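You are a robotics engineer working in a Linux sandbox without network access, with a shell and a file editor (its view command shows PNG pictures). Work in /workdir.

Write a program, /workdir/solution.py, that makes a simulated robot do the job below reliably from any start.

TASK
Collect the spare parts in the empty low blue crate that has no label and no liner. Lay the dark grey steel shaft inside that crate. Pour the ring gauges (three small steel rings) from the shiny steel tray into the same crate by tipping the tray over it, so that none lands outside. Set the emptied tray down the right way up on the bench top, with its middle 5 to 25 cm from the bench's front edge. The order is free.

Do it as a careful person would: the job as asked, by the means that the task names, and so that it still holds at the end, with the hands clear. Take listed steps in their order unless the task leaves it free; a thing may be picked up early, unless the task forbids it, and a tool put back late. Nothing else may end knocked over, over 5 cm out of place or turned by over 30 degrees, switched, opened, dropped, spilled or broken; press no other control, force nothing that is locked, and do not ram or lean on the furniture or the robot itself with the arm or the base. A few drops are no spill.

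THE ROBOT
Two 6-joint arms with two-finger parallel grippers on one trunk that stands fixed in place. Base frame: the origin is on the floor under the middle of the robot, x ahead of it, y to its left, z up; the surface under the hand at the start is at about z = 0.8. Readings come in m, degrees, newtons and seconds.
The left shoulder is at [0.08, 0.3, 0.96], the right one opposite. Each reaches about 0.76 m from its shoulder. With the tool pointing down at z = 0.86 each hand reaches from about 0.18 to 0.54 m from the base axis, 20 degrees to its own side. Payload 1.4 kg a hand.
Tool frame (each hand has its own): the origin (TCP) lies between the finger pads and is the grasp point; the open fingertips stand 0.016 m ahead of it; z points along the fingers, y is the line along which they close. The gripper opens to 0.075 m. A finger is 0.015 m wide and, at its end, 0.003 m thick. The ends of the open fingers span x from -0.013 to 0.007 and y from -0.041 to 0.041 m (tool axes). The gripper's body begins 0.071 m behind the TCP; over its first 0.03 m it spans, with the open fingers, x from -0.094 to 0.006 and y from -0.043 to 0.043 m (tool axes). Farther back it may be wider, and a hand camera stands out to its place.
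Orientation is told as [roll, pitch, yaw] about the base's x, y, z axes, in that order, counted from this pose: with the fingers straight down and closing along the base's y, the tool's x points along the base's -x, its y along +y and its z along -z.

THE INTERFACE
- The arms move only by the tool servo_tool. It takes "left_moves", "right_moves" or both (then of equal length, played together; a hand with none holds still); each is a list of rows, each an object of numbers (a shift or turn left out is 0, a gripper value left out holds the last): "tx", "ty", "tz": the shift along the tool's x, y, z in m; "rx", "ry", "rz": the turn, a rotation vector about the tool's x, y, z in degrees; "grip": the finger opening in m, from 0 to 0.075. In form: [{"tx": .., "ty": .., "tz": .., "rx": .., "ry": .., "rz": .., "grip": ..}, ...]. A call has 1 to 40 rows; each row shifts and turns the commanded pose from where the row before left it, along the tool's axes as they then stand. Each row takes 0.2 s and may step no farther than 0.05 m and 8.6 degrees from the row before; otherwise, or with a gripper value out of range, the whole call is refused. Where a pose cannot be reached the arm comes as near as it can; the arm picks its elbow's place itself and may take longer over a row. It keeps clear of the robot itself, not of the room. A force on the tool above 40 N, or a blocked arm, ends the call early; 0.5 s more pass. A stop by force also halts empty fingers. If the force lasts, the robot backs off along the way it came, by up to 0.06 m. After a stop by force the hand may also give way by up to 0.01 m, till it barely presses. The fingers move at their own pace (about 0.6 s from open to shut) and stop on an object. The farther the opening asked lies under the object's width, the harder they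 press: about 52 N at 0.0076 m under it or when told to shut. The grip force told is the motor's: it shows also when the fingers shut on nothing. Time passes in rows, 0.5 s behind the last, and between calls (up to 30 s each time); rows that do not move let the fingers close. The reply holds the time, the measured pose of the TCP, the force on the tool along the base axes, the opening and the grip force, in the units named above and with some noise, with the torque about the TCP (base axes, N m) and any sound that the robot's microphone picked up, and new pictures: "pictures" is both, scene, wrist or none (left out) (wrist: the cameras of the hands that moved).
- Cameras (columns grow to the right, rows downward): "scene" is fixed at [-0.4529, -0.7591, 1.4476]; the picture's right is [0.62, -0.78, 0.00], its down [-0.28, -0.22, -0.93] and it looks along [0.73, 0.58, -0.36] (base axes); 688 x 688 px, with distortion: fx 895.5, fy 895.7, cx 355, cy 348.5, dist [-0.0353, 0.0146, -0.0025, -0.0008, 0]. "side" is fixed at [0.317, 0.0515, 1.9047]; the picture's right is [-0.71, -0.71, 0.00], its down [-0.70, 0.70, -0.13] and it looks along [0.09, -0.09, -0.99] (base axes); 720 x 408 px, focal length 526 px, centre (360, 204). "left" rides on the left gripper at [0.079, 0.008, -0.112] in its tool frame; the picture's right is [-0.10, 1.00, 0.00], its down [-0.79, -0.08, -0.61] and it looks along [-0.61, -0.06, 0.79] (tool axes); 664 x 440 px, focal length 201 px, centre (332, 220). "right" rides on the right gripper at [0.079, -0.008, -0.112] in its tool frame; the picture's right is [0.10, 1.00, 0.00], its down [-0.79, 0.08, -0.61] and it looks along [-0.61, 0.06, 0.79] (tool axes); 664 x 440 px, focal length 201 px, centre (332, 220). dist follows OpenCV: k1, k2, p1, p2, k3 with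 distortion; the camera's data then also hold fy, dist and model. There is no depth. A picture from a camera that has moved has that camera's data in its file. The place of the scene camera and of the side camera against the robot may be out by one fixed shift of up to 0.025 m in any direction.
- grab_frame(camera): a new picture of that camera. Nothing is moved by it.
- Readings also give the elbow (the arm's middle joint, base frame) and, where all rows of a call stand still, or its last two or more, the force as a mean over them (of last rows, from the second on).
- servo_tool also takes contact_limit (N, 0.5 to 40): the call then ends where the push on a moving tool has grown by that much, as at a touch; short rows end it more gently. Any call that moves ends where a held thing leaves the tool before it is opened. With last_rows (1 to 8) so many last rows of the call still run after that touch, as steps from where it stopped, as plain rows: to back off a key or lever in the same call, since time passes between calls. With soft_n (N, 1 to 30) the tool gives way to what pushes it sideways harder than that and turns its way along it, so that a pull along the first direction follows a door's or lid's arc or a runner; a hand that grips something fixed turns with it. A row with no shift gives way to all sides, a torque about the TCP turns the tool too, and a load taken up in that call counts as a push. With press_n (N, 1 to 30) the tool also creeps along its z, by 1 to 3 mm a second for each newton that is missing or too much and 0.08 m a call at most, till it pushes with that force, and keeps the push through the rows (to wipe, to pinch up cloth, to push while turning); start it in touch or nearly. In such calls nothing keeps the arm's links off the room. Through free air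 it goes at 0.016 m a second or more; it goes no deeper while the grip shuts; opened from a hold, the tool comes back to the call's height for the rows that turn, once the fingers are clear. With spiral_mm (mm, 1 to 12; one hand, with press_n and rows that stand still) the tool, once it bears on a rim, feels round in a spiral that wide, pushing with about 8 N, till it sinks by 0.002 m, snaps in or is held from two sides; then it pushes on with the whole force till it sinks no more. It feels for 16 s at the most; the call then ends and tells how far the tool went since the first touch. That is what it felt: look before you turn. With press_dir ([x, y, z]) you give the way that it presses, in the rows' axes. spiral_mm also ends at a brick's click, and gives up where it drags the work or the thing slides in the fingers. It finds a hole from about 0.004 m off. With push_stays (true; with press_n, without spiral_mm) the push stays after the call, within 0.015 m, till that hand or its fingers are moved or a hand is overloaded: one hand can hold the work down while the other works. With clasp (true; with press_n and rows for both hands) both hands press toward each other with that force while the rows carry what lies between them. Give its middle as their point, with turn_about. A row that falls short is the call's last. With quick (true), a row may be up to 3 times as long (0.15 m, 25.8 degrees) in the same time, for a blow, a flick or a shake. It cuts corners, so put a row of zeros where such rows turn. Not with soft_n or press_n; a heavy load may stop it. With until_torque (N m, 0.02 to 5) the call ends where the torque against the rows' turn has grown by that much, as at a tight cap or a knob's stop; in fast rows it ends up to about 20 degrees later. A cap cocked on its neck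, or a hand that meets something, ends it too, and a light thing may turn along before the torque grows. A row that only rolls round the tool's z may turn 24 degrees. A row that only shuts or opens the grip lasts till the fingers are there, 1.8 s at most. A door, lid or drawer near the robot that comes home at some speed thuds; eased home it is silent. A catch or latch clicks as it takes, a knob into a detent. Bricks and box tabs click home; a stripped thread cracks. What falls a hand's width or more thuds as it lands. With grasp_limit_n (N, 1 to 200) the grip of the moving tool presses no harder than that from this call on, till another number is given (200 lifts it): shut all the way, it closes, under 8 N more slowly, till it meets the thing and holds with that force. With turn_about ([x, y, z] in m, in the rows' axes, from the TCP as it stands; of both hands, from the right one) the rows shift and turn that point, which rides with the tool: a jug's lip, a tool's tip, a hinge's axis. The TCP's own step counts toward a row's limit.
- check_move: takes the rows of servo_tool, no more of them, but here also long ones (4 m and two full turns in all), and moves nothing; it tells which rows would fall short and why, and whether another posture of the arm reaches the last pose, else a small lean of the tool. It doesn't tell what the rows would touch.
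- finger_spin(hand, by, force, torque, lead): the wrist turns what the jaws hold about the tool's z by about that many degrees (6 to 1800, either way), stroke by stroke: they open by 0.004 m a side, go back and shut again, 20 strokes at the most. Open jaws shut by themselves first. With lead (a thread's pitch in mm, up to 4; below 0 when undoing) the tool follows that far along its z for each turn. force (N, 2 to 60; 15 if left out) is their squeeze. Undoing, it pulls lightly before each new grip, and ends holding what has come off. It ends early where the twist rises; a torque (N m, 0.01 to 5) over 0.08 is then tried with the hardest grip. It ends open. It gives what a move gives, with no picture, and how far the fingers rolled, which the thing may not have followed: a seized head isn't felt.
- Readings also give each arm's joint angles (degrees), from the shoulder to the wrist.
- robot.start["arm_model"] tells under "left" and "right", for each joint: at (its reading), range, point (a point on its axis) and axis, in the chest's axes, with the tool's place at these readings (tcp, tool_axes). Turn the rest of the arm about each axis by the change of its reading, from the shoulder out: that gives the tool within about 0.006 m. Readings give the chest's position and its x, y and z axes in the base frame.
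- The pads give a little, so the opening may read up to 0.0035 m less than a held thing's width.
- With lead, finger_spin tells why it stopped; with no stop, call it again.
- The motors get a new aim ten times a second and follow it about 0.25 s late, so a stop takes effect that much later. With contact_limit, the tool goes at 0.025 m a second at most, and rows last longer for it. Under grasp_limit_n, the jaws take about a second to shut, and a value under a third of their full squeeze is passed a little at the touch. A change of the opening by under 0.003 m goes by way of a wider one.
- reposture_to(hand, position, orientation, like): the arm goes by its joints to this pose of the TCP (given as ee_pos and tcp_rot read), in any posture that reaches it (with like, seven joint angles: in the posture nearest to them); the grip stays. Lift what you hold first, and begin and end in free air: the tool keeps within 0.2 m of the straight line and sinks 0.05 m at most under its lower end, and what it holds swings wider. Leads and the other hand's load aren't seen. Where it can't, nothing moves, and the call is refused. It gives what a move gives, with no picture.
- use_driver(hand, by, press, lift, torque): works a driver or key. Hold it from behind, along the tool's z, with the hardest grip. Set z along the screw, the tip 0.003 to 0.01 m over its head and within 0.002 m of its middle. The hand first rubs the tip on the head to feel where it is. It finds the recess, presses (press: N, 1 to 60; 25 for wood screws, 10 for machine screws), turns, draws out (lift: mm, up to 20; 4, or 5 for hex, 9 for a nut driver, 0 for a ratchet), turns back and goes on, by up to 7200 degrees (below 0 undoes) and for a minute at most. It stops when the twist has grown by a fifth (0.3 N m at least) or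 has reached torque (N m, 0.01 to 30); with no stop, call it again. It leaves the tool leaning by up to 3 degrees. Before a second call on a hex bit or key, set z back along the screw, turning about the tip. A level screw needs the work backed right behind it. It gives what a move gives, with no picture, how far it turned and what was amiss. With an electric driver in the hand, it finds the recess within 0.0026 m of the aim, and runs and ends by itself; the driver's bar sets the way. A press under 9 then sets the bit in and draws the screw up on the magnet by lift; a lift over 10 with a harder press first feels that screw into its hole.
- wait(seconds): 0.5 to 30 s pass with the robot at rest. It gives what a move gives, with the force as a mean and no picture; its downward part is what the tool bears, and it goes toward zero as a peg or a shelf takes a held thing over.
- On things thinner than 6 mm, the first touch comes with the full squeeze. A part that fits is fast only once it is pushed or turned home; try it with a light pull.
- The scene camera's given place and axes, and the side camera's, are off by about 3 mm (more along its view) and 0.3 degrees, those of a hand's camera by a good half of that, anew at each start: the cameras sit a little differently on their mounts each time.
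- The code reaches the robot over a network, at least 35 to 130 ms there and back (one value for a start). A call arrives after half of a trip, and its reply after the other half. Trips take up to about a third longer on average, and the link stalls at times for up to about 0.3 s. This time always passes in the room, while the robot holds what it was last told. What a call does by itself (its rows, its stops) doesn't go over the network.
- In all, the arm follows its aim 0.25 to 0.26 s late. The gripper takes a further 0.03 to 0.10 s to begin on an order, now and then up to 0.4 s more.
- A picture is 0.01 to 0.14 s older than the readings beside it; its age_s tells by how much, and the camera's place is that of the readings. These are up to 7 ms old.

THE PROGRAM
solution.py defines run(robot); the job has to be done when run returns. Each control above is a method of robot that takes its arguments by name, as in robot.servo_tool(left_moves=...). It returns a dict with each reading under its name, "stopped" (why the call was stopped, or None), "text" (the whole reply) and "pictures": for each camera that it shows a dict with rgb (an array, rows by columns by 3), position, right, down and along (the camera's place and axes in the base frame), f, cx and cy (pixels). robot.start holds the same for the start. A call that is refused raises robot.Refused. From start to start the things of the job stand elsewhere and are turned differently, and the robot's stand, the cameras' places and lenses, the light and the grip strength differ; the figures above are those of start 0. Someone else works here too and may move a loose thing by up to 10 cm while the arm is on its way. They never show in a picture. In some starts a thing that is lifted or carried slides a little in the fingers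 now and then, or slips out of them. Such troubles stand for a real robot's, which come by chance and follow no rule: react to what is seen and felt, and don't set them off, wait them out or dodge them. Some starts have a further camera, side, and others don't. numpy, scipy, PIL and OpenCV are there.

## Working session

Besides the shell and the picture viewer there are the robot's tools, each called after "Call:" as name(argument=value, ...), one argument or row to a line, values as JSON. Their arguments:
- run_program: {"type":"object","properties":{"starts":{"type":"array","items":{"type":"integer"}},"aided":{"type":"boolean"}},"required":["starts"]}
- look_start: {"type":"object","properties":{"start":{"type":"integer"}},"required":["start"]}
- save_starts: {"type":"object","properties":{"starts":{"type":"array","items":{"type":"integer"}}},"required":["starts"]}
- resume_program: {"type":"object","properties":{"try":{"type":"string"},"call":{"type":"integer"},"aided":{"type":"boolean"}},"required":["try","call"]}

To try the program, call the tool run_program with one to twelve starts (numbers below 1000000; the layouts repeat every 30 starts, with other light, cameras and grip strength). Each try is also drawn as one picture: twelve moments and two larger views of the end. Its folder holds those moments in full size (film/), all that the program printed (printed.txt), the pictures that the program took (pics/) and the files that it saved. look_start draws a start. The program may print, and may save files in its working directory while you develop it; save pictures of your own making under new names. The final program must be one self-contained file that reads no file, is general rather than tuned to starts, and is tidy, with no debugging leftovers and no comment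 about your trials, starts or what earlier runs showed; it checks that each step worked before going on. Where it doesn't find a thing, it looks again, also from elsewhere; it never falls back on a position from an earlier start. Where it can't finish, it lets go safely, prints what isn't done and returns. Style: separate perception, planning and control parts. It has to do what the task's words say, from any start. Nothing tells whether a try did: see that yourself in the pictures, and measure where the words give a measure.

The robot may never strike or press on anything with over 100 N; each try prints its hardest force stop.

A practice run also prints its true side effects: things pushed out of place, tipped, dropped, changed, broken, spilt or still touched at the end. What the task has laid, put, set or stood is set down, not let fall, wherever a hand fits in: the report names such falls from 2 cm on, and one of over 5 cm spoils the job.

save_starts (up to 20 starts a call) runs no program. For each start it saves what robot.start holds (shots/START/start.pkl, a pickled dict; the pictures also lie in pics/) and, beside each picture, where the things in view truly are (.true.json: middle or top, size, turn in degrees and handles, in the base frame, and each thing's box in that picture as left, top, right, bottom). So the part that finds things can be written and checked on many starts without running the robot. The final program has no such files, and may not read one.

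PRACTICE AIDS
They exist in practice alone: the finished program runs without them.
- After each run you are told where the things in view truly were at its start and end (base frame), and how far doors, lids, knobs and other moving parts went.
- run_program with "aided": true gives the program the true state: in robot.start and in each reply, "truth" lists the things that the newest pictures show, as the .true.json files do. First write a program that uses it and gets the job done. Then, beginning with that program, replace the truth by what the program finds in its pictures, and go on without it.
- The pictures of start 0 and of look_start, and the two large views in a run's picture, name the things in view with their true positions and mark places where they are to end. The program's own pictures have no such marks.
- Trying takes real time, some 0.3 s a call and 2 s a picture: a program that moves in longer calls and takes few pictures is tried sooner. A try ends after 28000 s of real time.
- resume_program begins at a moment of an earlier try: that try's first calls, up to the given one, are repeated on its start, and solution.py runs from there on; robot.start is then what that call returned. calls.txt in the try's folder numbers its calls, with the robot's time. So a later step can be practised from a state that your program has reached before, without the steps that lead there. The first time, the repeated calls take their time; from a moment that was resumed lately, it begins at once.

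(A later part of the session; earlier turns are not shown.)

```bash
cd /workdir; cat src/a_head.py src/c_plan.py
```

```text
"""Lay the dark shaft in the empty blue crate, pour the ring gauges after it and set the tray down.

The file has four parts: geometry and known sizes, perception (the hand cameras), planning (arm
kinematics, grasps and paths) and control (the hands, and the job's steps with their checks).
Lengths are in metres and angles in degrees; poses are in the robot's base frame.
"""
from collections import Counter
from contextlib import suppress
from dataclasses import dataclass
from functools import partial

import cv2
import numpy as np
from scipy.spatial.transform import Rotation

# ======================================================================================
# Geometry and known sizes
# ======================================================================================

X, Y, Z = np.eye(3)
DOWN = np.diag([-1.0, 1.0, -1.0])      # the tool's axes with the fingers straight down
SIDES = {"left": 1, "right": -1}

BENCH_Z = 0.8
CLUTTER_Z = BENCH_Z + 0.22              # other things on the bench are taken to be this tall
CRATE_RIM, CRATE_INNER, CRATE_FOOT = np.array([[0.302, 0.413], [0.259, 0.372], [0.294, 0.405]])
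CRATE_HEIGHT, CRATE_FLOOR = 0.075, 0.014
TRAY_RIM, TRAY_WALLS = np.array([[0.309, 0.141], [0.297, 0.127]])
TRAY_HEIGHT, TRAY_FLOOR = 0.045, 0.004
SHAFT_LENGTH, SHAFT_RADIUS = 0.25, 0.005
RING_RADIUS, RING_COUNT = 0.016, 3
FINGER_TIP = 0.016                     # how far the fingertips stand ahead of the TCP


class Setback(Exception):
    """A step did not work or cannot be done; the job looks again and goes on from what it then sees."""


def required(finding, complaint):
    if finding is None:
        raise Setback(complaint)
    return finding


def turn(axis, degrees=None):
    """Rotation matrix about a unit axis, or from a rotation vector in degrees."""
    vector = np.asarray(axis, float) * (1.0 if degrees is None else degrees)
    return Rotation.from_rotvec(vector, degrees=True).as_matrix()


def turn_vector(matrix):
    return Rotation.from_matrix(matrix).as_rotvec(degrees=True)


def wrap(degrees, period=360.0):
    return (degrees + period / 2) % period - period / 2


def heading(degrees):
    return np.array([np.cos(np.radians(degrees)), np.sin(np.radians(degrees)), 0.0])


@dataclass(frozen=True)
class Pose:
    """A place p and the axes R (as columns) of a tool, a camera or a thing."""
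    p: np.ndarray
    R: np.ndarray

    @staticmethod
    def flat(x, y, z, yaw):
        return Pose(np.array([x, y, z], float), turn(Z, yaw))

    def __matmul__(self, other):
        return Pose(self.p + self.R @ other.p, self.R @ other.R)

    def inverse(self):
        return Pose(-self.R.T @ self.p, self.R.T)

    def to_world(self, points):
        return np.asarray(points) @ self.R.T + self.p

    def to_local(self, points):
        return (np.asarray(points) - self.p) @ self.R

    def shifted(self, shift):
        return Pose(self.p + shift, self.R)

    def blend(self, other, share):
        return Pose(self.p + share * (other.p - self.p),
                    turn(share * turn_vector(other.R @ self.R.T)) @ self.R)

    def facing_like(self, other):
        """The same pose of a thing whose two ends are alike, turned to point the other pose's way."""
        return self if self.R[:, 0] @ other.R[:, 0] > 0 else self @ Pose.flat(0, 0, 0, 180)

    def near(self, other, distance, angle):
        return (np.linalg.norm(self.p - other.p) < distance
                and np.linalg.norm(turn_vector(self.R.T @ other.R)) < angle)

    @property
    def yaw(self):
        return np.degrees(np.arctan2(self.R[1, 0], self.R[0, 0]))


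def tool_pose(reply, side):
    """The pose of a hand's TCP as the motors read it."""
    angles = Rotation.from_euler("xyz", reply[side + "_tcp_rot"], degrees=True)
    return Pose(np.array(reply[side + "_ee_pos"], float), angles.as_matrix() @ DOWN)


def tool_roll(side, joints):
    """How far the tool is rolled back about its z against the wrist."""
    return SIDES[side] * np.asarray(joints)[..., -1]


def bias_pose(bias, roll):
    """Where a hand truly is in its read frame.

    The bias, a rotation vector and a shift, comes from the arm: it does not roll with the tool.
    """
    spin = turn(Z, roll)
    return Pose(spin @ bias[3:], turn(spin @ bias[:3]))


def box_corners(xs, ys, zs):
    return np.array([[x, y, z] for x in xs for y in ys for z in zs], float)


def outside_by(points, size):
    """How far points lie outside a rectangle round the origin, seen from above; negative inside."""
    beyond = abs(points[..., :2]) - np.asarray(size) / 2
    return np.linalg.norm(np.maximum(beyond, 0), axis=-1) + np.minimum(beyond.max(-1), 0)


def outline(size, corner, step=0.01):
    """Points along the straight parts of a rounded rectangle, and their outward normals."""
    points, normals = [], []
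    for axis in (0, 1):
        half = size[1 - axis] / 2 - corner
        for sign in (1, -1):
            normal = sign * np.eye(3)[axis]
            for along in np.linspace(-half, half, int(2 * half / step) + 1):
                points.append(normal * size[axis] / 2 + along * np.eye(3)[1 - axis])
                normals.append(normal)
    return np.array(points), np.array(normals)


# ======================================================================================
# Planning
# ======================================================================================

JOINT_LIMITS = np.array([[-148, 173], [-88, 118], [2, 175], [-88, 88], [2, 178], [-118, 118.0]])
UPPER_ARM, FOREARM, WRIST_LINK, SHOULDER_OUT, ELBOW_OFFSET = 0.264, 0.2522, 0.074, 0.02, 13.76
WRIST_IN_TOOL = np.array([-0.0437, 0.0, -0.1664])
SHAFT_OPENING, WALL_OPENING = 0.036, 0.04
SHAFT_POINTS = box_corners(np.linspace(-SHAFT_LENGTH / 2, SHAFT_LENGTH / 2, 17), (0,), (0,))
TRAY_POINTS = np.vstack([outline(size, 0, 0.018)[0] + share * TRAY_HEIGHT * Z
                         for size, share in ((TRAY_RIM, 1), (TRAY_WALLS, 0.5), (TRAY_WALLS, 0))])
SAFE_TILTS, POURING_TILTS = (45, 60, 72), (84, 94, 102, 108, 114, 120, 125)    # rings leave past upright
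VIEWPOINTS = ((0.32, 0.21, 1.05, 16, 0), (0.44, 0.15, 1.0, 8, 0), (0.31, 0.38, 1.05, 16, -12))   # x, y, z, lean, yaw
TRAY_SAG = 10.0                        # how far the wrist gives under the tray with the tool level


def arm_base(side):
    return np.array([0.06, 0.3 * SIDES[side], 0.96])


def arm_joints(side, p, R):
    """Inverse kinematics for one pose or many: the joint angles, and the reach that is left."""
    sign = SIDES[side]
    wrist = p + R @ WRIST_IN_TOOL - arm_base(side)
    swing = np.arctan2(wrist[..., 1], wrist[..., 0])
    outward = np.stack([np.cos(swing), np.sin(swing), 0 * swing], -1)
    lateral = np.cross(Z, outward)
    x, z = R[..., 0], R[..., 2]
    dip = (np.arctan2((z * outward).sum(-1), z[..., 2]) + 0.4 * np.pi) % (2 * np.pi) - 0.4 * np.pi
    x_unrolled = np.cos(dip)[..., None] * outward - np.sin(dip)[..., None] * Z
    roll = np.arctan2((x * np.cross(z, x_unrolled)).sum(-1), (x * x_unrolled).sum(-1))
    out = np.hypot(wrist[..., 0], wrist[..., 1]) - SHOULDER_OUT - WRIST_LINK * np.sin(dip)
    up = wrist[..., 2] - WRIST_LINK * np.cos(dip)
    span = np.hypot(out, up)
    bend = np.arccos(np.clip((span ** 2 - UPPER_ARM ** 2 - FOREARM ** 2) / (2 * UPPER_ARM * FOREARM), -1, 1))
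    shoulder = np.arctan2(out, up) - np.arctan2(FOREARM * np.sin(bend), UPPER_ARM + FOREARM * np.cos(bend))
    elbow = bend + np.radians(ELBOW_OFFSET)
    sideways = np.pi / 2 + sign * np.arcsin(np.clip((z * lateral).sum(-1), -1, 1))
    joints = np.stack([-sign * swing, shoulder, elbow, dip - shoulder - elbow, sideways, -sign * roll], -1)
    return np.degrees(joints), UPPER_ARM + FOREARM - span


def arm_pose(side, joints):
    """Forward kinematics."""
    sign = SIDES[side]
    swing, shoulder, elbow, wrist, sideways, roll = joints
    plane = turn(Z, -sign * swing)
    links = ((UPPER_ARM, shoulder), (FOREARM, shoulder + elbow - ELBOW_OFFSET),
             (WRIST_LINK, shoulder + elbow + wrist))
    place = SHOULDER_OUT * X + sum(length * turn(Y, angle) @ Z for length, angle in links)
    axes = plane @ turn(Y, links[2][1]) @ turn(X, -sign * (sideways - 90)) @ turn(Z, -sign * roll)
    return Pose(arm_base(side) + plane @ place - axes @ WRIST_IN_TOOL, axes)


def biased_joints(side, bias, p, R):
    """Inverse kinematics of true poses: the joint readings at which a hand with this bias comes there."""
    joints, reach = arm_joints(side, p, R)
    for _ in range(2):
        spin = turn(np.multiply.outer(tool_roll(side, joints), Z))
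        wrist = R @ spin @ turn(-bias[:3])
        joints, reach = arm_joints(side, p - wrist @ bias[3:], wrist @ np.swapaxes(spin, -1, -2))
    return joints, reach


def hand_points(opening):
    """Points on the outside of the fingers, the gripper's body, its camera and the wrist."""
    parts = []
    for share in np.linspace(0, 1, 6):
        half = opening / 2 + 0.003 + 0.019 * share
        parts.append(box_corners(np.linspace(-0.013 - 0.081 * share ** 1.5, 0.007, 4), (-half, half),
                                 (FINGER_TIP - 0.087 * share,)))
    parts.append(box_corners(np.linspace(-0.094, 0.006, 6), np.linspace(-0.045, 0.045, 5), (-0.071, -0.1)))
    parts.append(box_corners((0.03, 0.06, 0.08, 0.1), (-0.025, 0, 0.025), (-0.1, -0.135)))
    parts.append(box_corners((-0.08, -0.008), (-0.035, 0.035), (-0.13, -0.16, -0.19, -0.22, -0.26)))
    return np.vstack(parts)


def motor_points(side, p, R):
    """Points round the motor that stands out from the wrist and does not roll with the tool."""
    joints = arm_joints(side, p, R)[0]
    angles = np.stack([-SIDES[side] * joints[..., 0], joints[..., 1:4].sum(-1)], -1)
    motor = box_corners((-0.06, -0.105), (-0.03, 0.03), (-0.03, 0.03))
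    return riding(p + R @ WRIST_IN_TOOL, Rotation.from_euler("ZY", angles, degrees=True).as_matrix(), motor)


def stacked(poses):
    return np.array([pose.p for pose in poses]), np.array([pose.R for pose in poses])


def riding(p, R, points):
    return np.einsum("...ij,kj->...ki", R, points) + p[..., None, :]


def loaded_points(held, points):
    """Points on the shut hand and on the thing that it holds."""
    return np.vstack([hand_points(0.005), held.to_world(points)])


class Planner:
    """Plans true poses of one hand."""

    def __init__(self, side, bias, scene):
        self.side, self.bias, self.scene = side, bias, scene

    def joints(self, p, R):
        return biased_joints(self.side, self.bias, p, R)

    def strain(self, p, R, sag=0.0, least_reach=0.012):
        """Zero for poses well within reach, and growing beyond. sag is the wrist's under a level load.

        Part of the bias lies in the joints, so they must keep off their stops as read and as they truly stand.
        """
        strains = []
        for bias in (self.bias, self.bias / 2):
            joints, reach = biased_joints(self.side, bias, p, R)
            joints[..., 3] -= sag * np.hypot(R[..., 0, 2], R[..., 1, 2])
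            spare = np.minimum(joints - JOINT_LIMITS[:, 0], JOINT_LIMITS[:, 1] - joints).min(-1)
            strains.append(np.maximum(least_reach - reach, 0) + 0.004 * np.maximum(3 - spare, 0))
        return np.maximum(*strains)

    def crowding(self, p, R, points, margin, hollow=False):
        """How far points that ride on the tool come within the margin of the crate or the clutter."""
        if self.scene is None:
            return np.zeros(len(p))
        world = riding(p, R, points)
        near_crate = margin - self.scene.crate_gap(world, hollow).min(-1)
        near_clutter = 0.03 - self.scene.clutter_gap(np.hstack([world, motor_points(self.side, p, R)])).min(-1)
        return np.maximum(near_crate, 0) + 0.5 * np.maximum(near_clutter, 0)

    def eased(self, pose, points, margin, sag=0.0, back=0.35, inward=None):
        """The nearest pose, drawn in toward the arm's base or raised, that is in reach and clear."""
        inward = (arm_base(self.side) - pose.p) * [1, 1, 0] if inward is None else inward
        draw, rise, _ = box_corners(np.arange(0, back + 1e-6, 0.01), np.arange(0, 0.26, 0.01), (0,)).T
        p = pose.p + draw[:, None] * inward / np.linalg.norm(inward) + rise[:, None] * Z
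        R = np.broadcast_to(pose.R, (len(p), 3, 3))
        strain, crowding = self.strain(p, R, sag), self.crowding(p, R, points, margin)
        best = np.argmin(np.hypot(draw, rise) + 60 * strain + 15 * crowding)
        if strain[best] > 0.015 or crowding[best] > margin:
            raise Setback(f"there is no free way for the {self.side} hand")
        return Pose(p[best], pose.R)

    def route(self, start, goal, points, margin, sag=0.0):
        """Waypoints from near the start to the goal, each eased; the tool rolls the way that the wrist can."""
        ends = [self.joints(pose.p, pose.R)[0] for pose in (start, goal)]
        count = int(max(np.linalg.norm(goal.p - start.p) / 0.06, abs(ends[1] - ends[0])[3:].max() / 20)) + 1
        path = []
        for share in np.arange(1, count) / count:
            joints = ends[0] + share * (ends[1] - ends[0])
            axes = arm_pose(self.side, joints).R @ bias_pose(self.bias, tool_roll(self.side, joints)).R
            path.append(self.eased(Pose(start.p + share * (goal.p - start.p), axes), points, margin, sag))
        return path + [goal]

    def cheapest(self, poses, costs, points, margin, above):
        """The index and cost of the best of the poses, which must be in reach a little above as well."""
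        p, R = stacked(poses)
        strain = self.strain(p, R) + 0.2 * self.strain(p + above * Z, R)
        total = costs + 6000 * strain + 3000 * self.crowding(p, R, points, margin, hollow=True)
        total[self.strain(p, R) > 0.008] = np.inf
        return int(np.argmin(total)), total.min()

    def survey_pose(self, viewpoint):
        """A tool pose from which the hand's camera overlooks the bench."""
        (x, y, z, lean, yaw), sign = viewpoint, SIDES[self.side]
        pose = Pose(np.array([x, y * sign, z]), turn(Z, yaw * sign) @ turn(Y, -lean) @ DOWN)
        return self.eased(pose, hand_points(0.0), 0.04)

    def waiting_pose(self):
        """A tool pose that keeps the crate in view and leaves the room over it to the other arm."""
        x, y, *rest = VIEWPOINTS[0]
        return self.survey_pose((x, max(y, SIDES[self.side] * self.scene.crate.p[1] + 0.27), *rest))

    # ---- the shaft

    def shaft_grasp(self, shaft):
        """The tool's pose on the shaft's middle, with the fingertips down on the surface; or None."""
        tips = box_corners((-0.013, 0.007), (-0.008, 0.008), (FINGER_TIP,))
        poses, costs = [], []
        for flip in (0, 180):
            for lean in range(-20, 31, 10):
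                for roll in range(-30, 31, 5):
                    axes = shaft.R @ turn(Z, flip) @ turn(X, roll) @ turn(Y, -lean) @ DOWN
                    lowest = ((tips - [-0.003, 0, 0]) @ axes.T)[:, 2].min()
                    depth = (lowest + SHAFT_RADIUS) / axes[2, 2]
                    poses.append(Pose(shaft.p - axes @ [-0.003, 0, depth], axes))
                    costs.append(0.6 * abs(lean) + abs(roll) + 0.05 * abs(wrap(shaft.yaw + flip)))
        best, cost = self.cheapest(poses, np.array(costs), hand_points(SHAFT_OPENING), 0.012, 0.09)
        return poses[best] if np.isfinite(cost) else None

    def shaft_place(self, held, start):
        """The tool's pose for laying the shaft along the crate's near side; held is the shaft in the tool."""
        crate, poses, costs = self.scene.crate, [], []
        level = held.inverse()
        for x in np.linspace(-0.06, 0.06, 7):
            for y in (-0.02, 0, 0.02):
                for yaw in (-100, -90, -80, 80, 90, 100):
                    for roll in range(-40, 41, 10):
                        shaft = crate @ Pose(np.array([x, y, CRATE_FLOOR + SHAFT_RADIUS]), turn(Z, yaw) @ turn(X, roll))
                        poses.append(shaft @ level)
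                        slant = np.degrees(np.arcsin(abs(poses[-1].R[2, 1])))
                        costs.append(300 * shaft.p[0] + 200 * abs(y) + slant + 0.3 * abs(abs(yaw) - 90))
        points = np.vstack([hand_points(SHAFT_OPENING), held.to_world(SHAFT_POINTS)])
        rolls = self.joints(*stacked([start, *poses]))[0][:, 5]
        costs = np.array(costs) + 0.1 * abs(rolls[1:] - rolls[0])
        best, cost = self.cheapest(poses, costs, points, 0.025, 0.09)
        return poses[best] if np.isfinite(cost) else None

    # ---- the tray

    def tray_grasp(self, tray):
        """The tray's pose with its far end along x, and the tool's pose on one of its long walls; or None.

        The tool leans back toward the robot as far as a slightly bent arm allows: the wrist then has
        that much more travel left for tipping.
        """
        options, costs = [], []
        for flip in (0, 180):
            turned = tray @ Pose.flat(0, 0, 0, flip)
            for wall in (-1, 1):
                for along in (-0.03, -0.045):
                    for lean in range(-16, 21, 2):
                        axes = turn(Y, -lean) @ DOWN
                        tips = box_corners((-0.013, 0.007), (0,), (FINGER_TIP,)) @ axes.T
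                        place = [along, wall * TRAY_WALLS[1] / 2, TRAY_FLOOR + 0.002 - tips[:, 2].min()]
                        options.append((turned, turned @ Pose(np.array(place), axes)))
                        costs.append(lean - 5 * wall * SIDES[self.side] + 0.1 * abs(turned.yaw) + 400 * abs(along))
        poses = [tool for _, tool in options]
        lifted = stacked([tool.shifted(0.02 * Z) for tool in poses])
        costs = np.array(costs) + 1000 * self.strain(*lifted, least_reach=0.02)
        best, cost = self.cheapest(poses, costs, hand_points(WALL_OPENING), 0.012, 0.035)
        return options[best] if np.isfinite(cost) else None

    def tray_hover(self, tray, grasp):
        """The tool's pose with the open fingers just over the wall and the tray's near end in view."""
        inward = -tray.R[:, 0]
        return self.eased(grasp.shifted(0.06 * Z + 0.04 * inward), hand_points(WALL_OPENING), 0.01, inward=inward)

    def lifting_path(self, tray, held):
        """Tool poses that raise the tray off the bench: as it stands, then with its far end a little ahead."""
        points, level = loaded_points(held, TRAY_POINTS), Pose.flat(*tray.p, tray.yaw)
        heel = Pose.flat(-TRAY_WALLS[0] / 2, 0, 0, 0)
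        poses = [level @ heel @ Pose(rise * Z, turn(Y, -tilt)) @ heel.inverse() @ held.inverse()
                 for rise, tilt in ((0.045, 4), (0.075, 10), (0.1, 17))]
        eased = [self.eased(pose, points, 0.015, TRAY_SAG, inward=-level.R[:, 0]) for pose in poses]
        return [tray.shifted(0.02 * Z) @ held.inverse(), *eased]

    def tipped(self, held, lip, tilt):
        """The tool's pose that holds the tray's near lip at a place, tipped in the arm's own plane."""
        ray = lip - arm_base(self.side)
        sideways = held.inverse().p[1] / np.hypot(*ray[:2])
        axes = turn(Z, np.degrees(np.arctan2(ray[1], ray[0]) + np.arcsin(sideways))) @ turn(Y, -tilt)
        return Pose(lip - axes @ [-TRAY_RIM[0] / 2, 0, TRAY_HEIGHT], axes) @ held.inverse()

    def tipping_path(self, held):
        """Tool poses that tip the tray with its lip low and well inside the crate: up to and past upright."""
        points, options = loaded_points(held, TRAY_POINTS), []
        for x, y, z in box_corners((0, 0.025, 0.05), (-0.05, 0, 0.05, 0.1), (CRATE_HEIGHT + 0.02,)):
            lip = self.scene.crate.to_world([x, -y * SIDES[self.side], z])
            with suppress(Setback):
                pose = self.eased(self.tipped(held, lip, 114), points, 0.025, TRAY_SAG, back=0)
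                upright = self.tipped(held, lip, POURING_TILTS[0])
                cost = (pose @ held).p[2] + 0.15 * abs(y) - 0.3 * x + 3 * self.strain(upright.p, upright.R)
                options.append((cost, lip))
        lip = required(min(options, key=lambda option: option[0], default=None), "the crate is out of reach")[1]
        eased = partial(self.eased, points=points, margin=0.025, sag=TRAY_SAG)
        return ([eased(self.tipped(held, lip, tilt)) for tilt in SAFE_TILTS],
                [eased(self.tipped(held, lip, tilt), back=0.02) for tilt in POURING_TILTS])

    def tray_place(self, held):
        """The tool's pose for standing the tray on bare mat, its middle about 15 cm from the edge; or None."""
        edge, poses, costs = self.scene.edge, [], []
        outward = np.cross(Z, edge.inward) * SIDES[self.side]
        foot = np.vstack([outline(TRAY_RIM * share, 0, 0.02)[0] for share in (1, 0.5)])
        for depth in (0.12, 0.14, 0.16, 0.18):
            for offset in np.arange(0.02, 0.71, 0.02):
                for yaw in range(-90, 91, 15):
                    tray = Pose((edge.offset + depth) * edge.inward + offset * outward + BENCH_Z * Z, turn(Z, yaw))
                    ground = tray.to_world(foot)
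                    room = min(self.scene.clutter.distance(ground, False).min(), edge.depth(ground).min() + 0.015,
                               outside_by(self.scene.crate.to_local(ground), CRATE_RIM).min() - 0.01)
                    if room > 0.005:
                        poses.append(tray @ held.inverse())
                        costs.append(1500 * max(0.04 - room, 0) + 200 * abs(depth - 0.15) + 0.1 * abs(yaw)
                                     + 40 * offset)
        if not poses:
            return None
        best, cost = self.cheapest(poses, np.array(costs), hand_points(WALL_OPENING), 0.015, 0.06)
        return poses[best] if np.isfinite(cost) else None
```

```bash
cd /workdir; cat src/d_ctl.py src/e_job.py
```

```text
# ======================================================================================
# Control
# ======================================================================================

ATTEMPTS = 6
MOST_ROWS = 40
FEELING_STEP = 0.007
LEVEL_SINK = 0.034                     # how far the loaded arm sinks as the tool comes level


class Hand:
    """Moves one hand through true poses, making up for its bias and for the give of its joints."""

    def __init__(self, robot, side):
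        self.robot, self.side, self.reply = robot, side, robot.start
        self.bias = np.zeros(6)
        self.aim = tool_pose(self.reply, side)         # the pose that the robot was last told
        self.give = np.zeros(6)                        # joint angles reached, less those told
        self.trail = []                                # the poses passed since a thing was taken

    @property
    def pose(self):
        roll = tool_roll(self.side, self.reply[self.side + "_joint angles"])
        return tool_pose(self.reply, self.side) @ bias_pose(self.bias, roll)

    @property
    def opening(self):
        return self.reply[self.side + "_opening"]

    @property
    def holding(self):
        return bool(self.trail) and self.opening > 0.001

    def _joints(self, pose):
        return arm_joints(self.side, pose.p, pose.R)[0]

    def _aim_for(self, pose):
        """What to tell the robot so that the hand truly comes to the pose."""
        joints = biased_joints(self.side, self.bias, pose.p, pose.R)[0] - self.give
        joints = np.clip(joints, JOINT_LIMITS[:, 0] + 1, JOINT_LIMITS[:, 1] - 1)
        joints[2] = max(joints[2], ELBOW_OFFSET + 12)
        return arm_pose(self.side, joints)

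    def _rows(self, path, step, angle):
        """Rows that lead through the poses, each within the step and the angle."""
        rows = []
        for pose in path:
            start, self.aim = self.aim, self._aim_for(pose)
            whole = start.inverse() @ self.aim
            count = int(np.ceil(max(np.linalg.norm(whole.p) / step, np.linalg.norm(turn_vector(whole.R)) / angle, 1)))
            for k in range(count):
                move = start.blend(self.aim, k / count).inverse() @ start.blend(self.aim, (k + 1) / count)
                values = map(float, [*move.p, *turn_vector(move.R)])
                rows.append(dict(zip(("tx", "ty", "tz", "rx", "ry", "rz"), values)))
        return rows

    def _send(self, rows, **options):
        for begin in range(0, len(rows), MOST_ROWS):
            try:
                self.reply = self.robot.servo_tool(**{self.side + "_moves": rows[begin:begin + MOST_ROWS]}, **options)
            except self.robot.Refused as refusal:
                raise Setback(f"a move was refused: {refusal}") from refusal
            trouble = self.reply["stopped"] or first(t for t in ("out of reach", "leant on") if t in self.reply["text"])
            if trouble:
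                raise Setback(f"a move of the {self.side} hand ended badly ({trouble})")
            if self.trail and not self.holding:
                raise Setback(f"the {self.side} hand has lost what it held")

    def _arrive(self, pose):
        """Check that a move through free air has come to its pose, and note the joints' give there."""
        if np.linalg.norm(self.pose.p - pose.p) > (0.06 if self.trail else 0.028):
            raise Setback(f"something holds up the {self.side} hand")
        self.give = self._joints(tool_pose(self.reply, self.side)) - self._joints(self.aim)

    def move(self, path, step=0.04, angle=8.0, opening=None):
        rows = self._rows(path, step, angle)
        if opening is not None:
            rows[0]["grip"] = opening
        self._send(rows)
        self._arrive(path[-1])

    def settle(self, pose, within=0.004):
        for _ in range(3):
            if np.linalg.norm(self.pose.p - pose.p) < within:
                break
            self.move([pose], 0.015, 4.0)

    def carry(self, path, step=0.02, angle=4.0):
        """Go through the poses one by one, so that the give follows the changing load."""
        for pose in path:
            self.move([pose], step, angle)
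            self.trail.append(pose)

    def there_and_back(self, out, back):
        """Go out slowly, rest a second and come back, all in one call.

        With a load held far out, the joints give so much that a call ending there counts as blocked.
        """
        self._send(self._rows(out, 0.04, 4.5) + [{}] * 5 + self._rows(back, 0.045, 8.0))
        self._arrive(back[-1])

    def touch_down(self, place, depth, highest=0.025):
        """Aim under the place by the depth, and lower still until the fingers or the held thing bear."""
        self._send(self._rows([place.shifted(-depth * Z)], 0.007, 4.0))
        for further in FEELING_STEP * np.arange(1, 5):
            height = self.pose.p[2]
            self._send(self._rows([place.shifted(-(depth + further) * Z)], 0.004, 4.0))
            if height - self.pose.p[2] < 0.4 * FEELING_STEP:
                break
        else:
            raise Setback(f"the {self.side} hand meets no surface")
        if self.pose.p[2] > place.p[2] + highest:
            raise Setback(f"the {self.side} hand comes to rest too high")

    def take(self, thinnest, thickest, name):
        """Shut the fingers, and check by their opening that they hold the named thing."""
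        self._send([{"grip": 0.0}, {}, {}])
        if not thinnest < self.opening < thickest:
            raise Setback(f"the fingers missed the {name}")
        self.trail = [self.pose]

    def set_down(self, place, opening):
        """Lower the held thing until the surface bears it, and let go."""
        self.give = np.zeros(6)
        self.touch_down(place, 0.003, 0.04)
        self.release(opening)

    def release(self, opening):
        self.trail = []
        self._send([{"grip": opening}, {}, {}])

    def look(self, bias, spread):
        """A new view, for which the hand's bias is taken to be this one, give or take the spread."""
        self._send([{}], pictures="wrist")
        return View(self.reply, self.side, bias, spread)

    def steady(self):
        """After a stop it is unknown what pose the robot aims at: tell it outright to stay where it is."""
        self.reply = self.robot.wait(seconds=0.5)
        if not self.holding:
            self.trail, self.give = [], np.zeros(6)
        self.aim = self._aim_for(self.pose)
        angles = Rotation.from_matrix(self.aim.R @ DOWN.T).as_euler("xyz", degrees=True)
        for _ in range(2):
            with suppress(self.robot.Refused):
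                self.reply = self.robot.reposture_to(hand=self.side, position=self.aim.p.tolist(),
                                                     orientation=angles.tolist(),
                                                     like=self.reply[self.side + "_joint angles"])
                if not self.reply["stopped"]:
                    return
        self.aim = tool_pose(self.reply, self.side)

    def _insist(self, action, *arguments):
        try:
            action(*arguments)
        except Setback:
            self.steady()

    def recover(self):
        """After a setback: take what is still held back the way it came, and let go of it there."""
        self.steady()
        for pose in self.trail[:0:-1]:
            if self.holding:
                self._insist(self.move, [pose], 0.02, 4.0)
        if self.holding:
            self._insist(self.set_down, self.trail[0], SHAFT_OPENING)
        if self.holding or 0.001 < self.opening < 0.025:
            self._insist(self.release, SHAFT_OPENING)


class Job:
    """The job's steps. Each starts from a fresh survey and raises Setback where a check fails."""

    def __init__(self, robot):
        self.hands = {side: Hand(robot, side) for side in SIDES}
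        self.scene = None
        self.shaft_laid = self.tray_tipped = self.tray_stood = False      # by a hand, not by a fall

    # ---- looking and getting about

    def planner(self, hand):
        return Planner(hand.side, hand.bias, self.scene)

    def other(self, hand):
        return next(other for other in self.hands.values() if other is not hand)

    def hand_for(self, thing, name):
        """The hand on the thing's side; the other one makes room for it."""
        hand = self.hands[side_of(required(thing, f"the {name} is not found"))]
        self.make_room_for(hand)
        return hand

    def travel(self, hand, goal, opening):
        """Take an empty hand to the goal, clear of what is known to stand on the bench."""
        hand.move(self.planner(hand).route(hand.pose, goal, hand_points(opening), 0.04), opening=opening)

    def withdraw(self, hand):
        """Raise an empty hand from among the things on the bench."""
        if hand.pose.p[2] < BENCH_Z + 0.13:
            goal = Pose(np.r_[hand.pose.p[:2], BENCH_Z + 0.14], hand.pose.R)
            hand.move([self.planner(hand).eased(goal, hand_points(hand.opening), 0.01)], 0.02)

    def look(self, hand, find):
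        """What find makes of a new view from the hand, whose bias is corrected on the way."""
        view = hand.look(hand.bias, OLD_BIAS)
        correct_by_crate(view, self.scene.crate)
        finding = find(view)
        hand.bias = view.bias
        return finding

    def survey(self):
        """Look over the bench afresh, from further viewpoints as long as something is not found."""
        scene = Scene()
        for viewpoint in VIEWPOINTS:
            for hand in sorted(self.hands.values(), key=lambda hand: SIDES[hand.side] * hand.pose.p[1]):
                self.withdraw(hand)
                self.travel(hand, self.planner(hand).survey_pose(viewpoint), 0.0)
            views = {side: hand.look(np.zeros(6), NEW_BIAS) for side, hand in self.hands.items()}
            if scene.add(**views):
                self.scene = scene
                for side, hand in self.hands.items():
                    hand.bias = views[side].bias
            if scene.tray and scene.shaft and (scene.rings == RING_COUNT or not self.tray_tipped):
                return
        required(scene.crate, "the empty blue crate is not found")

    def make_room_for(self, busy):
        free = self.other(busy)
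        self.travel(free, self.planner(free).waiting_pose(), 0.0)

    def crate_has_moved(self, busy, load):
        """Have the free hand check the crate's place, and keep the new one if it has changed.

        load holds points, in the tool's frame, on what the busy hand carries.
        """
        free = self.other(busy)
        view = free.look(free.bias, FRESH_BIAS)
        for points in (hand_points(busy.opening), load):
            view.ignore(busy.pose.to_world(points))
        crate = required(refind_crate(view, self.scene.crate), "the crate is out of sight")
        if crate.near(self.scene.crate, 0.015, 4):
            return False
        self.scene.crate = crate
        self.make_room_for(busy)
        return True

    # ---- the shaft

    def take_shaft(self, hand):
        """Grip the shaft at its middle and lift it; returns its pose in the tool."""
        shaft = self.scene.shaft
        for _ in range(ATTEMPTS):
            planner = self.planner(hand)
            grasp = required(planner.shaft_grasp(shaft), "the shaft is out of reach")
            held = grasp.inverse() @ shaft
            hover = planner.eased(grasp.shifted(-0.07 * grasp.R[:, 2]), hand_points(SHAFT_OPENING), 0.01)
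            self.travel(hand, hover, SHAFT_OPENING)
            before, seen = shaft, self.look(hand, partial(self.scene.shaft_in, expected=shaft))
            shaft = required(seen, "the shaft has gone").facing_like(before)
            if shaft.near(before, 0.02, 8):
                break
        else:
            raise Setback("the shaft does not stay in place")
        grasp = shaft @ held.inverse()
        near = grasp.shifted(-0.025 * grasp.R[:, 2])
        hand.move([near], 0.015)
        hand.settle(near)
        hand.touch_down(grasp, 0.0)
        hand.take(0.005, 0.013, "shaft")
        hand.carry([near, planner.eased(hover.shifted(0.025 * Z), loaded_points(held, SHAFT_POINTS), 0.025)])
        return held

    def lay_shaft(self):
        hand = self.hand_for(self.scene.shaft, "shaft")
        self.shaft_laid = False
        held = self.take_shaft(hand)
        points = loaded_points(held, SHAFT_POINTS)
        for _ in range(ATTEMPTS):
            planner = self.planner(hand)
            place = required(planner.shaft_place(held, hand.pose), "the crate is out of reach")
            above = planner.eased(place.shifted(0.085 * Z), points, 0.025)
            hand.carry(planner.route(hand.pose, above, points, 0.03), 0.025, 6)
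            if not self.crate_has_moved(hand, held.to_world(SHAFT_POINTS)):
                break
        else:
            raise Setback("the crate does not stay in place")
        near = place.shifted(0.02 * Z)
        hand.carry([near], 0.015)
        hand.settle(near)
        hand.touch_down(place, 0.004)
        hand.release(0.03)
        self.shaft_laid = True
        hand.move([near, above], 0.02)

    # ---- the tray

    def take_tray(self, hand):
        """Grip the tray by a long wall and lift it; returns its pose in the tool."""
        tray = self.scene.tray
        for _ in range(ATTEMPTS):
            planner = self.planner(hand)
            before, grasp = required(planner.tray_grasp(tray), "the tray is out of reach")
            held = grasp.inverse() @ before
            self.travel(hand, planner.tray_hover(before, grasp), WALL_OPENING)
            seen = self.look(hand, partial(find_tray, edge=self.scene.edge, expected=before))
            tray = required(seen, "the tray has gone").facing_like(before)
            if tray.near(before, 0.012, 5):
                break
        else:
            raise Setback("the tray does not stay in place")
        grasp = tray @ held.inverse()
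        hand.move([grasp.shifted(0.02 * Z)], 0.015)
        hand.move([grasp], 0.008)
        hand.settle(grasp, 0.003)
        hand.take(0.001, 0.007, "tray")
        self.tray_stood = False
        lift = self.planner(hand).lifting_path(tray, held)
        hand.carry([lift[0].shifted(0.012 * Z - 0.008 * tray.R[:, 0])], 0.008)
        hand.carry(lift[1:], 0.012, 3)
        return held

    def tray_hold(self, hand, grasped, most_turn):
        """The tray's pose in the tool as the hand's camera shows it now."""
        angle = turn_in_hand(hand.look(hand.bias, OLD_BIAS), grasped)
        if abs(angle) > most_turn:
            raise Setback("the tray has turned in the fingers")
        return Pose(np.zeros(3), turn(Y, angle)) @ grasped

    def tip_tray(self, hand, grasped):
        """Tip the held tray over the crate until it is well past upright, and back."""
        held = self.tray_hold(hand, grasped, 12)
        for _ in range(ATTEMPTS):
            planner = self.planner(hand)
            rising, pouring = planner.tipping_path(held)
            hand.carry(planner.route(hand.pose, rising[0], loaded_points(held, TRAY_POINTS), 0.03, TRAY_SAG))
            before, held = held, self.tray_hold(hand, grasped, 12)
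            if not self.crate_has_moved(hand, held.to_world(TRAY_POINTS)) and held.near(before, 0.02, 4):
                break
        else:
            raise Setback("the crate or the tray does not stay in place")
        low, steep, steepest = rising
        hand.carry([steep])
        pouring = [pose.shifted(LEVEL_SINK * Z) for pose in (steepest, *pouring)]
        self.tray_tipped = True
        hand.there_and_back(pouring, [*pouring[-3::-2], steep])
        hand.carry([low])

    def set_tray_down(self, hand, grasped):
        planner, held = self.planner(hand), self.tray_hold(hand, grasped, 30)
        for _ in range(ATTEMPTS):
            place = required(planner.tray_place(held), "there is no room for the tray")
            lowering = planner.lifting_path(place @ held, held)[::-1]
            route = planner.route(hand.pose, lowering[0], loaded_points(held, TRAY_POINTS), 0.03, TRAY_SAG)
            hand.carry(route, 0.03, 6)
            before, held = held, self.tray_hold(hand, grasped, 30)
            if held.near(before, 0.02, 4):
                break
        hand.carry(lowering[1:], 0.015)
        hand.set_down(place, WALL_OPENING)
        self.tray_stood = True
        hand.move([place.shifted(0.02 * Z), planner.tray_hover(place @ held, place)], 0.02)

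    def pour_rings(self):
        hand = self.hand_for(self.scene.tray, "tray")
        grasped = self.take_tray(hand)
        self.tip_tray(hand, grasped)
        self.set_tray_down(hand, grasped)

    def stand_tray(self):
        hand = self.hand_for(self.scene.tray, "tray")
        self.set_tray_down(hand, self.take_tray(hand))

    # ---- the whole

    def open_points(self):
        """What the last survey shows as not done, each with the step that does it, if there is one."""
        scene, points = self.scene, {}
        inside = scene.shaft and scene.in_crate(scene.shaft.to_world(SHAFT_POINTS), 0.02).all()
        if not (inside and self.shaft_laid):
            points["the shaft is not laid in the crate"] = self.lay_shaft
        if scene.tray_loaded or not self.tray_tipped:
            points["the rings are not all poured from the tray"] = self.pour_rings
        elif scene.rings < RING_COUNT:
            points[f"only {scene.rings} of the {RING_COUNT} poured rings can be made out in the crate"] = None
        flat = scene.tray and scene.tray.p[2] < BENCH_Z + 0.006
        if not (flat and self.tray_stood and 0.065 < scene.edge.depth(scene.tray.p) < 0.235):
            points["the tray is not set down flat by the bench's front edge"] = self.stand_tray
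        return points

    def work(self):
        """Survey and take the next open step, until none is left; returns what is not done."""
        attempts, undone = Counter(), ["the things of the job are not found"]
        while attempts[self.survey] < ATTEMPTS:
            step = self.survey
            try:
                step()
                undone = self.open_points()
                step = first(step for step in undone.values() if attempts[step] < ATTEMPTS)
                if step is None:
                    break
                step()
            except Setback as setback:
                print(f"Setback: {setback}.")
                for hand in self.hands.values():
                    hand.recover()
            attempts[step] += 1
        return list(undone)


def run(robot):
    undone = Job(robot).work()
    print("Not done: " + "; ".join(undone) + "." if undone else "The job is done.")
```

```bash
cd /workdir; cat src/b_see.py | sed -n 1,300p
```

```text
# ======================================================================================
# Perception
# ======================================================================================

FIXED = [0.003, 0.003, 0.3, 0, 0]                           # spreads of x, y, yaw, pitch and roll: of a known thing,
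LOOSE = [0.1, 0.1, 20, 0, 0]                                # of one that is sought,
PROPPED = [0.1, 0.1, 20, 6, 6]                              # and of a tray that may rest on something low
NEW_BIAS = [4.0] * 3 + [0.004] * 3                          # spreads of a hand's bias: not yet measured,
OLD_BIAS = [1.5] * 3 + [0.006] * 3                          # measured in another posture,
FRESH_BIAS = [0.5] * 3 + [0.002] * 3                        # and measured in this one
WIDE_SEARCH, NARROW_SEARCH = (36, 24, 14, 8, 4, 3), (14, 8, 4, 3)
UNSEEN = -1000.0                                            # the pixel place of a point behind the camera


def ramp(value, low, high):
    return np.clip((value - low) / (high - low), 0, 1).astype(np.float32)


class View:
    """A hand camera's picture as colour maps.

    The hand truly lies a little off its reading: bias holds that, and spread how far it may be out.
    """

    def __init__(self, reply, side, bias, spread):
        picture = reply["pictures"][side]
        self.side, self.bias, self.spread = side, bias, spread
        self.read, self.roll = tool_pose(reply, side), tool_roll(side, reply[side + "_joint angles"])
        axes = np.column_stack([picture[k] for k in ("right", "down", "along")])
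        camera = Pose(np.array(picture["position"], float), Rotation.from_matrix(axes).as_matrix())
        self.mount = self.read.inverse() @ camera
        self.focal, self.centre = picture["f"], np.array([picture["cx"], picture["cy"]]) - 0.5
        self.rgb = picture["rgb"]
        red, green, blue = cv2.split(cv2.GaussianBlur(self.rgb.astype(np.float32), (0, 0), 0.7))
        self.maps = {
            "blue": ramp((blue - np.maximum(red, 0.8 * green)) / (blue + 15), 0.10, 0.45),
            "green": ramp((green - np.maximum(red, 0.75 * blue)) / (green + 15), 0.06, 0.20),
            "pale": (red + 10) / (green + 10),
            "grey": ramp((red + 10) / (green + 10), 0.55, 0.95),
            "white": np.minimum(np.minimum(red, green), blue) / 255,
            "shade": np.log(green + 15),
            "free": self._free_of_gripper(reply[side + "_opening"]),
        }

    def _free_of_gripper(self, opening):
        half = opening / 2
        parts = [box_corners((-0.094, 0.006), (-0.043, 0.043), (-0.071, -0.085)),
                 box_corners((-0.07, -0.015), (-0.03, 0.03), (-0.085, -0.15))]
        for sign in (1, -1):
            parts.append(np.vstack([
                box_corners((-0.013, 0.007), (sign * half, sign * (half + 0.003)), (FINGER_TIP,)),
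                box_corners((-0.06, 0.008), (sign * half, sign * (half + 0.025)), (-0.06, -0.08))]))
        mask = np.ones(self.rgb.shape[:2], np.uint8)
        for part in parts:
            pixels = self._pixels(self.mount.to_local(part)).round().astype(np.int32)
            cv2.fillConvexPoly(mask, cv2.convexHull(pixels), 0)
        return cv2.erode(mask, np.ones((7, 7), np.uint8), borderValue=0).astype(np.float32)

    def _pixels(self, local):
        depth = local[..., 2:]
        pixels = local[..., :2] / np.maximum(depth, 0.01) * self.focal + self.centre
        return np.where(depth > 0.01, pixels, UNSEEN)

    def correct(self, bias):
        self.bias, self.spread = bias, FRESH_BIAS

    def tool(self, bias=None):
        return self.read @ bias_pose(self.bias if bias is None else bias, self.roll)

    def camera(self, bias=None):
        return self.tool(bias) @ self.mount

    def project(self, points, bias=None):
        return self._pixels(self.camera(bias).to_local(points))

    def covered_by(self, points):
        """The pixels that the convex body round the points covers."""
        pixels = self.project(points)
        pixels = pixels[(pixels != UNSEEN).all(1)].round().astype(np.int32)
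        mask = np.zeros(self.rgb.shape[:2], np.uint8)
        if len(pixels) > 2:
            cv2.fillConvexPoly(mask, cv2.convexHull(pixels), 1)
        return mask > 0

    def ignore(self, points):
        """Leave out what a body in the foreground hides."""
        self.maps["free"] *= 1 - cv2.dilate(self.covered_by(points).astype(np.uint8), np.ones((9, 9), np.uint8))

    def at_pixels(self, name, pixels):
        grid = np.ascontiguousarray(pixels, np.float32).reshape(len(pixels), -1, 2)
        return cv2.remap(self.maps[name], grid, None, cv2.INTER_LINEAR).reshape(pixels.shape[:-1])

    def sample(self, name, points):
        return self.at_pixels(name, self.project(points))


class Plan:
    """A top view grid over part of the bench; rows run along x and columns along y."""

    def __init__(self, low, high, step):
        self.step = step
        axes = [np.arange(low[k], high[k], step) for k in (0, 1)]
        self.xy = np.stack(np.meshgrid(*axes, indexing="ij"), -1)

    def points(self, z):
        return np.dstack([self.xy, np.full(self.xy.shape[:2], z)])

    def draw(self, view, name, z):
        return view.sample(name, self.points(z))

    def stencil(self, size, yaw, radius):
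        """A turned rectangle of ones in the middle of a square that reaches out to the radius."""
        count = int(radius / self.step) + 1
        ticks = np.arange(-count, count + 1) * self.step
        local = np.stack(np.meshgrid(ticks, ticks, indexing="ij"), -1) @ turn(Z, yaw)[:2, :2]
        return ramp((np.asarray(size) / 2 - abs(local)).min(-1), -self.step / 2, self.step / 2)

    def peak(self, score):
        index = np.unravel_index(np.argmax(score), score.shape)
        return score[index], self.xy[index]


def mean_under(image, stencil):
    return cv2.filter2D(image, -1, stencil / stencil.sum(), borderType=cv2.BORDER_CONSTANT)


@dataclass
class Edges:
    """Model edges in a thing's frame, across which a colour map falls toward the normal."""
    points: np.ndarray
    normals: np.ndarray
    colour: str
    contrast: float
    reach: float = np.inf              # an edge that has look-alikes is sought only this near


def crate_edges(eye):
    def facing(points, normals):
        return ((eye - points) * normals).sum(1)

    rim, rim_out = outline(CRATE_RIM, 0.035)
    foot, foot_out = outline(CRATE_FOOT, 0.035)
    inner, inner_out = outline(CRATE_INNER, 0.015)
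    far, near = facing(rim, rim_out) < 0.018, facing(rim, rim_out) > 0.04
    low, behind = facing(foot, foot_out) > 0.022, facing(inner, inner_out) < 0
    return [Edges(rim[far] + CRATE_HEIGHT * Z, rim_out[far], "blue", 0.4),
            Edges(foot[low] + 0.009 * Z, foot_out[low], "blue", 0.4),
            Edges(rim[near] + CRATE_HEIGHT * Z, rim_out[near], "shade", 0.2, 8),
            Edges(inner[behind] + CRATE_HEIGHT * Z, -inner_out[behind], "shade", 0.2, 8)]


def tray_edges(_eye):
    rim, outward = outline(TRAY_RIM, 0.02, 0.007)
    return [Edges(rim + TRAY_HEIGHT * Z, outward, "white", 0.2)]


def match_edges(view, bias, pose, edges, reach):
    """Find each model edge point in the picture, within reach pixels across the edge."""
    points, normals = pose.to_world(edges.points), edges.normals @ pose.R.T
    pixels = view.project(points, bias)
    tangent = view.project(points + 0.002 * np.cross(normals, pose.R[:, 2]), bias) - pixels
    tangent /= np.linalg.norm(tangent, axis=1, keepdims=True) + 1e-9
    across = tangent[:, ::-1] * [1, -1]
    outward = view.project(points + 0.002 * normals, bias) - pixels
    across *= np.sign((across * outward).sum(1, keepdims=True))
    offsets = np.arange(-reach - 1.5, reach + 1.6, 0.5)
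    line = pixels[:, None] + offsets[:, None] * across[:, None]
    profile = np.mean([view.at_pixels(edges.colour, line + k * tangent[:, None]) for k in (-1.5, 0, 1.5)], 0)
    free = view.at_pixels("free", line) > 0.99
    fall = (profile[:, :-6] - profile[:, 6:]) * free[:, :-6] * free[:, 6:] / edges.contrast
    offsets = offsets[3:-3]
    best = np.argmax(np.tanh(fall / 2) * (1 - 0.4 * (offsets / reach) ** 2), axis=1)
    strength = np.clip(fall[np.arange(len(best)), best], 0, 1)
    seen = free[:, free.shape[1] // 2]
    return edges.points[seen], (pixels + offsets[best, None] * across)[seen], across[seen], strength[seen]


@dataclass
class Fit:
    """A fitted pose with the views' biases, how many edge points were in view, and how many agree."""
    pose: Pose
    biases: np.ndarray
    seen: int
    agreeing: int

    @property
    def share(self):
        return self.agreeing / max(self.seen, 30)


def best_fit(fits):
    return max(fits, key=lambda fit: fit.agreeing - 2 * (fit.seen - fit.agreeing))


def on_bench(x, y, yaw, pitch, roll):
    """The pose of a thing on the bench. Only the tray is ever tilted: its lowest corner then bears."""
    rise = abs(np.sin(np.radians([pitch, roll]))) @ TRAY_WALLS / 2
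    axes = Rotation.from_euler("ZYX", [yaw, pitch, roll], degrees=True).as_matrix()
    return Pose(np.array([x, y, BENCH_Z + rise]), axes)


def fit_thing(views, model, guess, spread, reaches):
    """Fit a thing that stands on the bench, and the views' biases, to the edges in the views.

    The spread says how far the guess may be out; reaches are the distances in pixels within which
    the edges are sought, round by round.
    """
    angles = Rotation.from_matrix(guess.R).as_euler("ZYX", degrees=True)
    start = np.concatenate([guess.p[:2], angles] + [view.bias for view in views])
    spreads = np.concatenate([spread] + [view.spread for view in views])
    freedoms = np.diag(spreads)[spreads > 0]

    def unpack(state):
        values = start + state @ freedoms
        return on_bench(*values[:5]), values[5:].reshape(-1, 6)

    def misses(state):
        pose, biases = unpack(state)
        return np.concatenate([((views[k].project(pose.to_world(points), biases[k]) - found) * across).sum(1)
                               for k, points, found, across, _ in matches])

    state = np.zeros(len(freedoms))
    for reach in reaches:
        pose, biases = unpack(state)
        matches = [(k, *match_edges(view, biases[k], pose, edges, reach)) for k, view in enumerate(views)
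                   for edges in model(pose.to_local(view.camera(biases[k]).p))
                   if len(edges.points) and reach <= edges.reach]
        strength = np.concatenate([match[-1] for match in matches])
        for scale in (reach, reach / 2, reach / 4):
            miss = misses(state)
            slopes = np.column_stack([(misses(state + 1e-3 * unit) - miss) / 1e-3 for unit in np.eye(len(state))])
            weight = (strength / 3 / (1 + (miss / scale) ** 2)) ** 2
            state = state - np.linalg.solve(slopes.T * weight @ slopes + np.eye(len(state)),
                                            slopes.T @ (weight * miss) + state)
    return Fit(*unpack(state), len(strength), int(((abs(misses(state)) < 2) & (strength > 0.4)).sum()))


def best_guesses(plan, score_at, yaws, count):
    """The best few distinct poses under a score map that depends on the yaw."""
    peaks = sorted(((*plan.peak(score_at(yaw)), yaw) for yaw in yaws), key=lambda peak: -peak[0])
    guesses = []
    for _, place, yaw in peaks:
        if all(np.linalg.norm(place - g.p[:2]) > 0.04 or abs(wrap(yaw - g.yaw, 180)) > 20 for g in guesses):
            guesses.append(Pose.flat(*place, BENCH_Z, yaw))
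    return guesses[:count]


def crate_is_bare(views, fit):
    """True if the fitted crate's floor and outer walls are blue all over: no liner and no label."""
    floor = box_corners(np.linspace(-0.1, 0.1, 12), np.linspace(-0.15, 0.15, 16), (CRATE_FLOOR,))
    wall, outward = outline(CRATE_FOOT, 0.03)
    for view, bias in zip(views, fit.biases):
        eye = fit.pose.to_local(view.camera(bias).p)
        facing = wall[((eye - wall) * outward).sum(1) > 0.08]
        for points, least in ((floor, 0.75), (facing + 0.04 * Z, 0.85)):
            pixels = view.project(fit.pose.to_world(points), bias)
            if len(points) and (seen := view.at_pixels("free", pixels) > 0.5).sum() > 10:
                if (view.at_pixels("blue", pixels)[seen] > 0.3).mean() < least:
                    return False
    return True


def crate_fits(views):
    """Fits of the crate to the large blue patches within reach, the likeliest patch first."""
    plan = Plan((0.05, -0.7), (0.95, 0.7), 0.01)
    blue = np.zeros(plan.xy.shape[:2], np.float32)
    for view in views:
        levels = (BENCH_Z, BENCH_Z + CRATE_HEIGHT)
        known = np.min([plan.draw(view, "free", z) for z in levels], 0)
        blue += known * (2 * np.min([plan.draw(view, "blue", z) for z in levels], 0) - 1)
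    within_reach = (abs(plan.xy[..., 1]) < 0.35) & (plan.xy[..., 0] < 0.7)

    def score_at(yaw):
        inside, around = (plan.stencil(CRATE_RIM + grow, yaw, 0.33) for grow in (0, 0.1))
        return (mean_under(blue, inside) - mean_under(blue, around - inside)) * within_reach

    nudges = [Pose.flat(x, y, 0, 0) for x, y in ((0, 0), (0.03, 0), (-0.03, 0), (0, 0.03), (0, -0.03))]
    for guess in best_guesses(plan, score_at, range(-90, 90, 6), 4):
        yield best_fit(fit_thing(views, crate_edges, guess @ nudge, LOOSE, WIDE_SEARCH) for nudge in nudges)


def find_crate(views):
    """The bare low blue crate, or None. As its size is known, it also corrects the views' biases."""
    for fit in crate_fits(views):
        if fit.share > 0.7 and crate_is_bare(views, fit):
            for view, bias in zip(views, fit.biases):
                view.correct(bias)
            return fit.pose
    return None


def correct_by_crate(view, crate):
    """Correct the view's bias, if the crate shows where it is believed to be."""
    fit = best_fit(fit_thing([view], crate_edges, crate, FIXED, WIDE_SEARCH[skip:]) for skip in range(4))
    change = fit.biases[0] - view.bias
    if fit.share > 0.7 and np.linalg.norm(change[:3]) < 4.5 and np.linalg.norm(change[3:]) < 0.02:
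        view.correct(fit.biases[0])


def refind_crate(view, crate):
```

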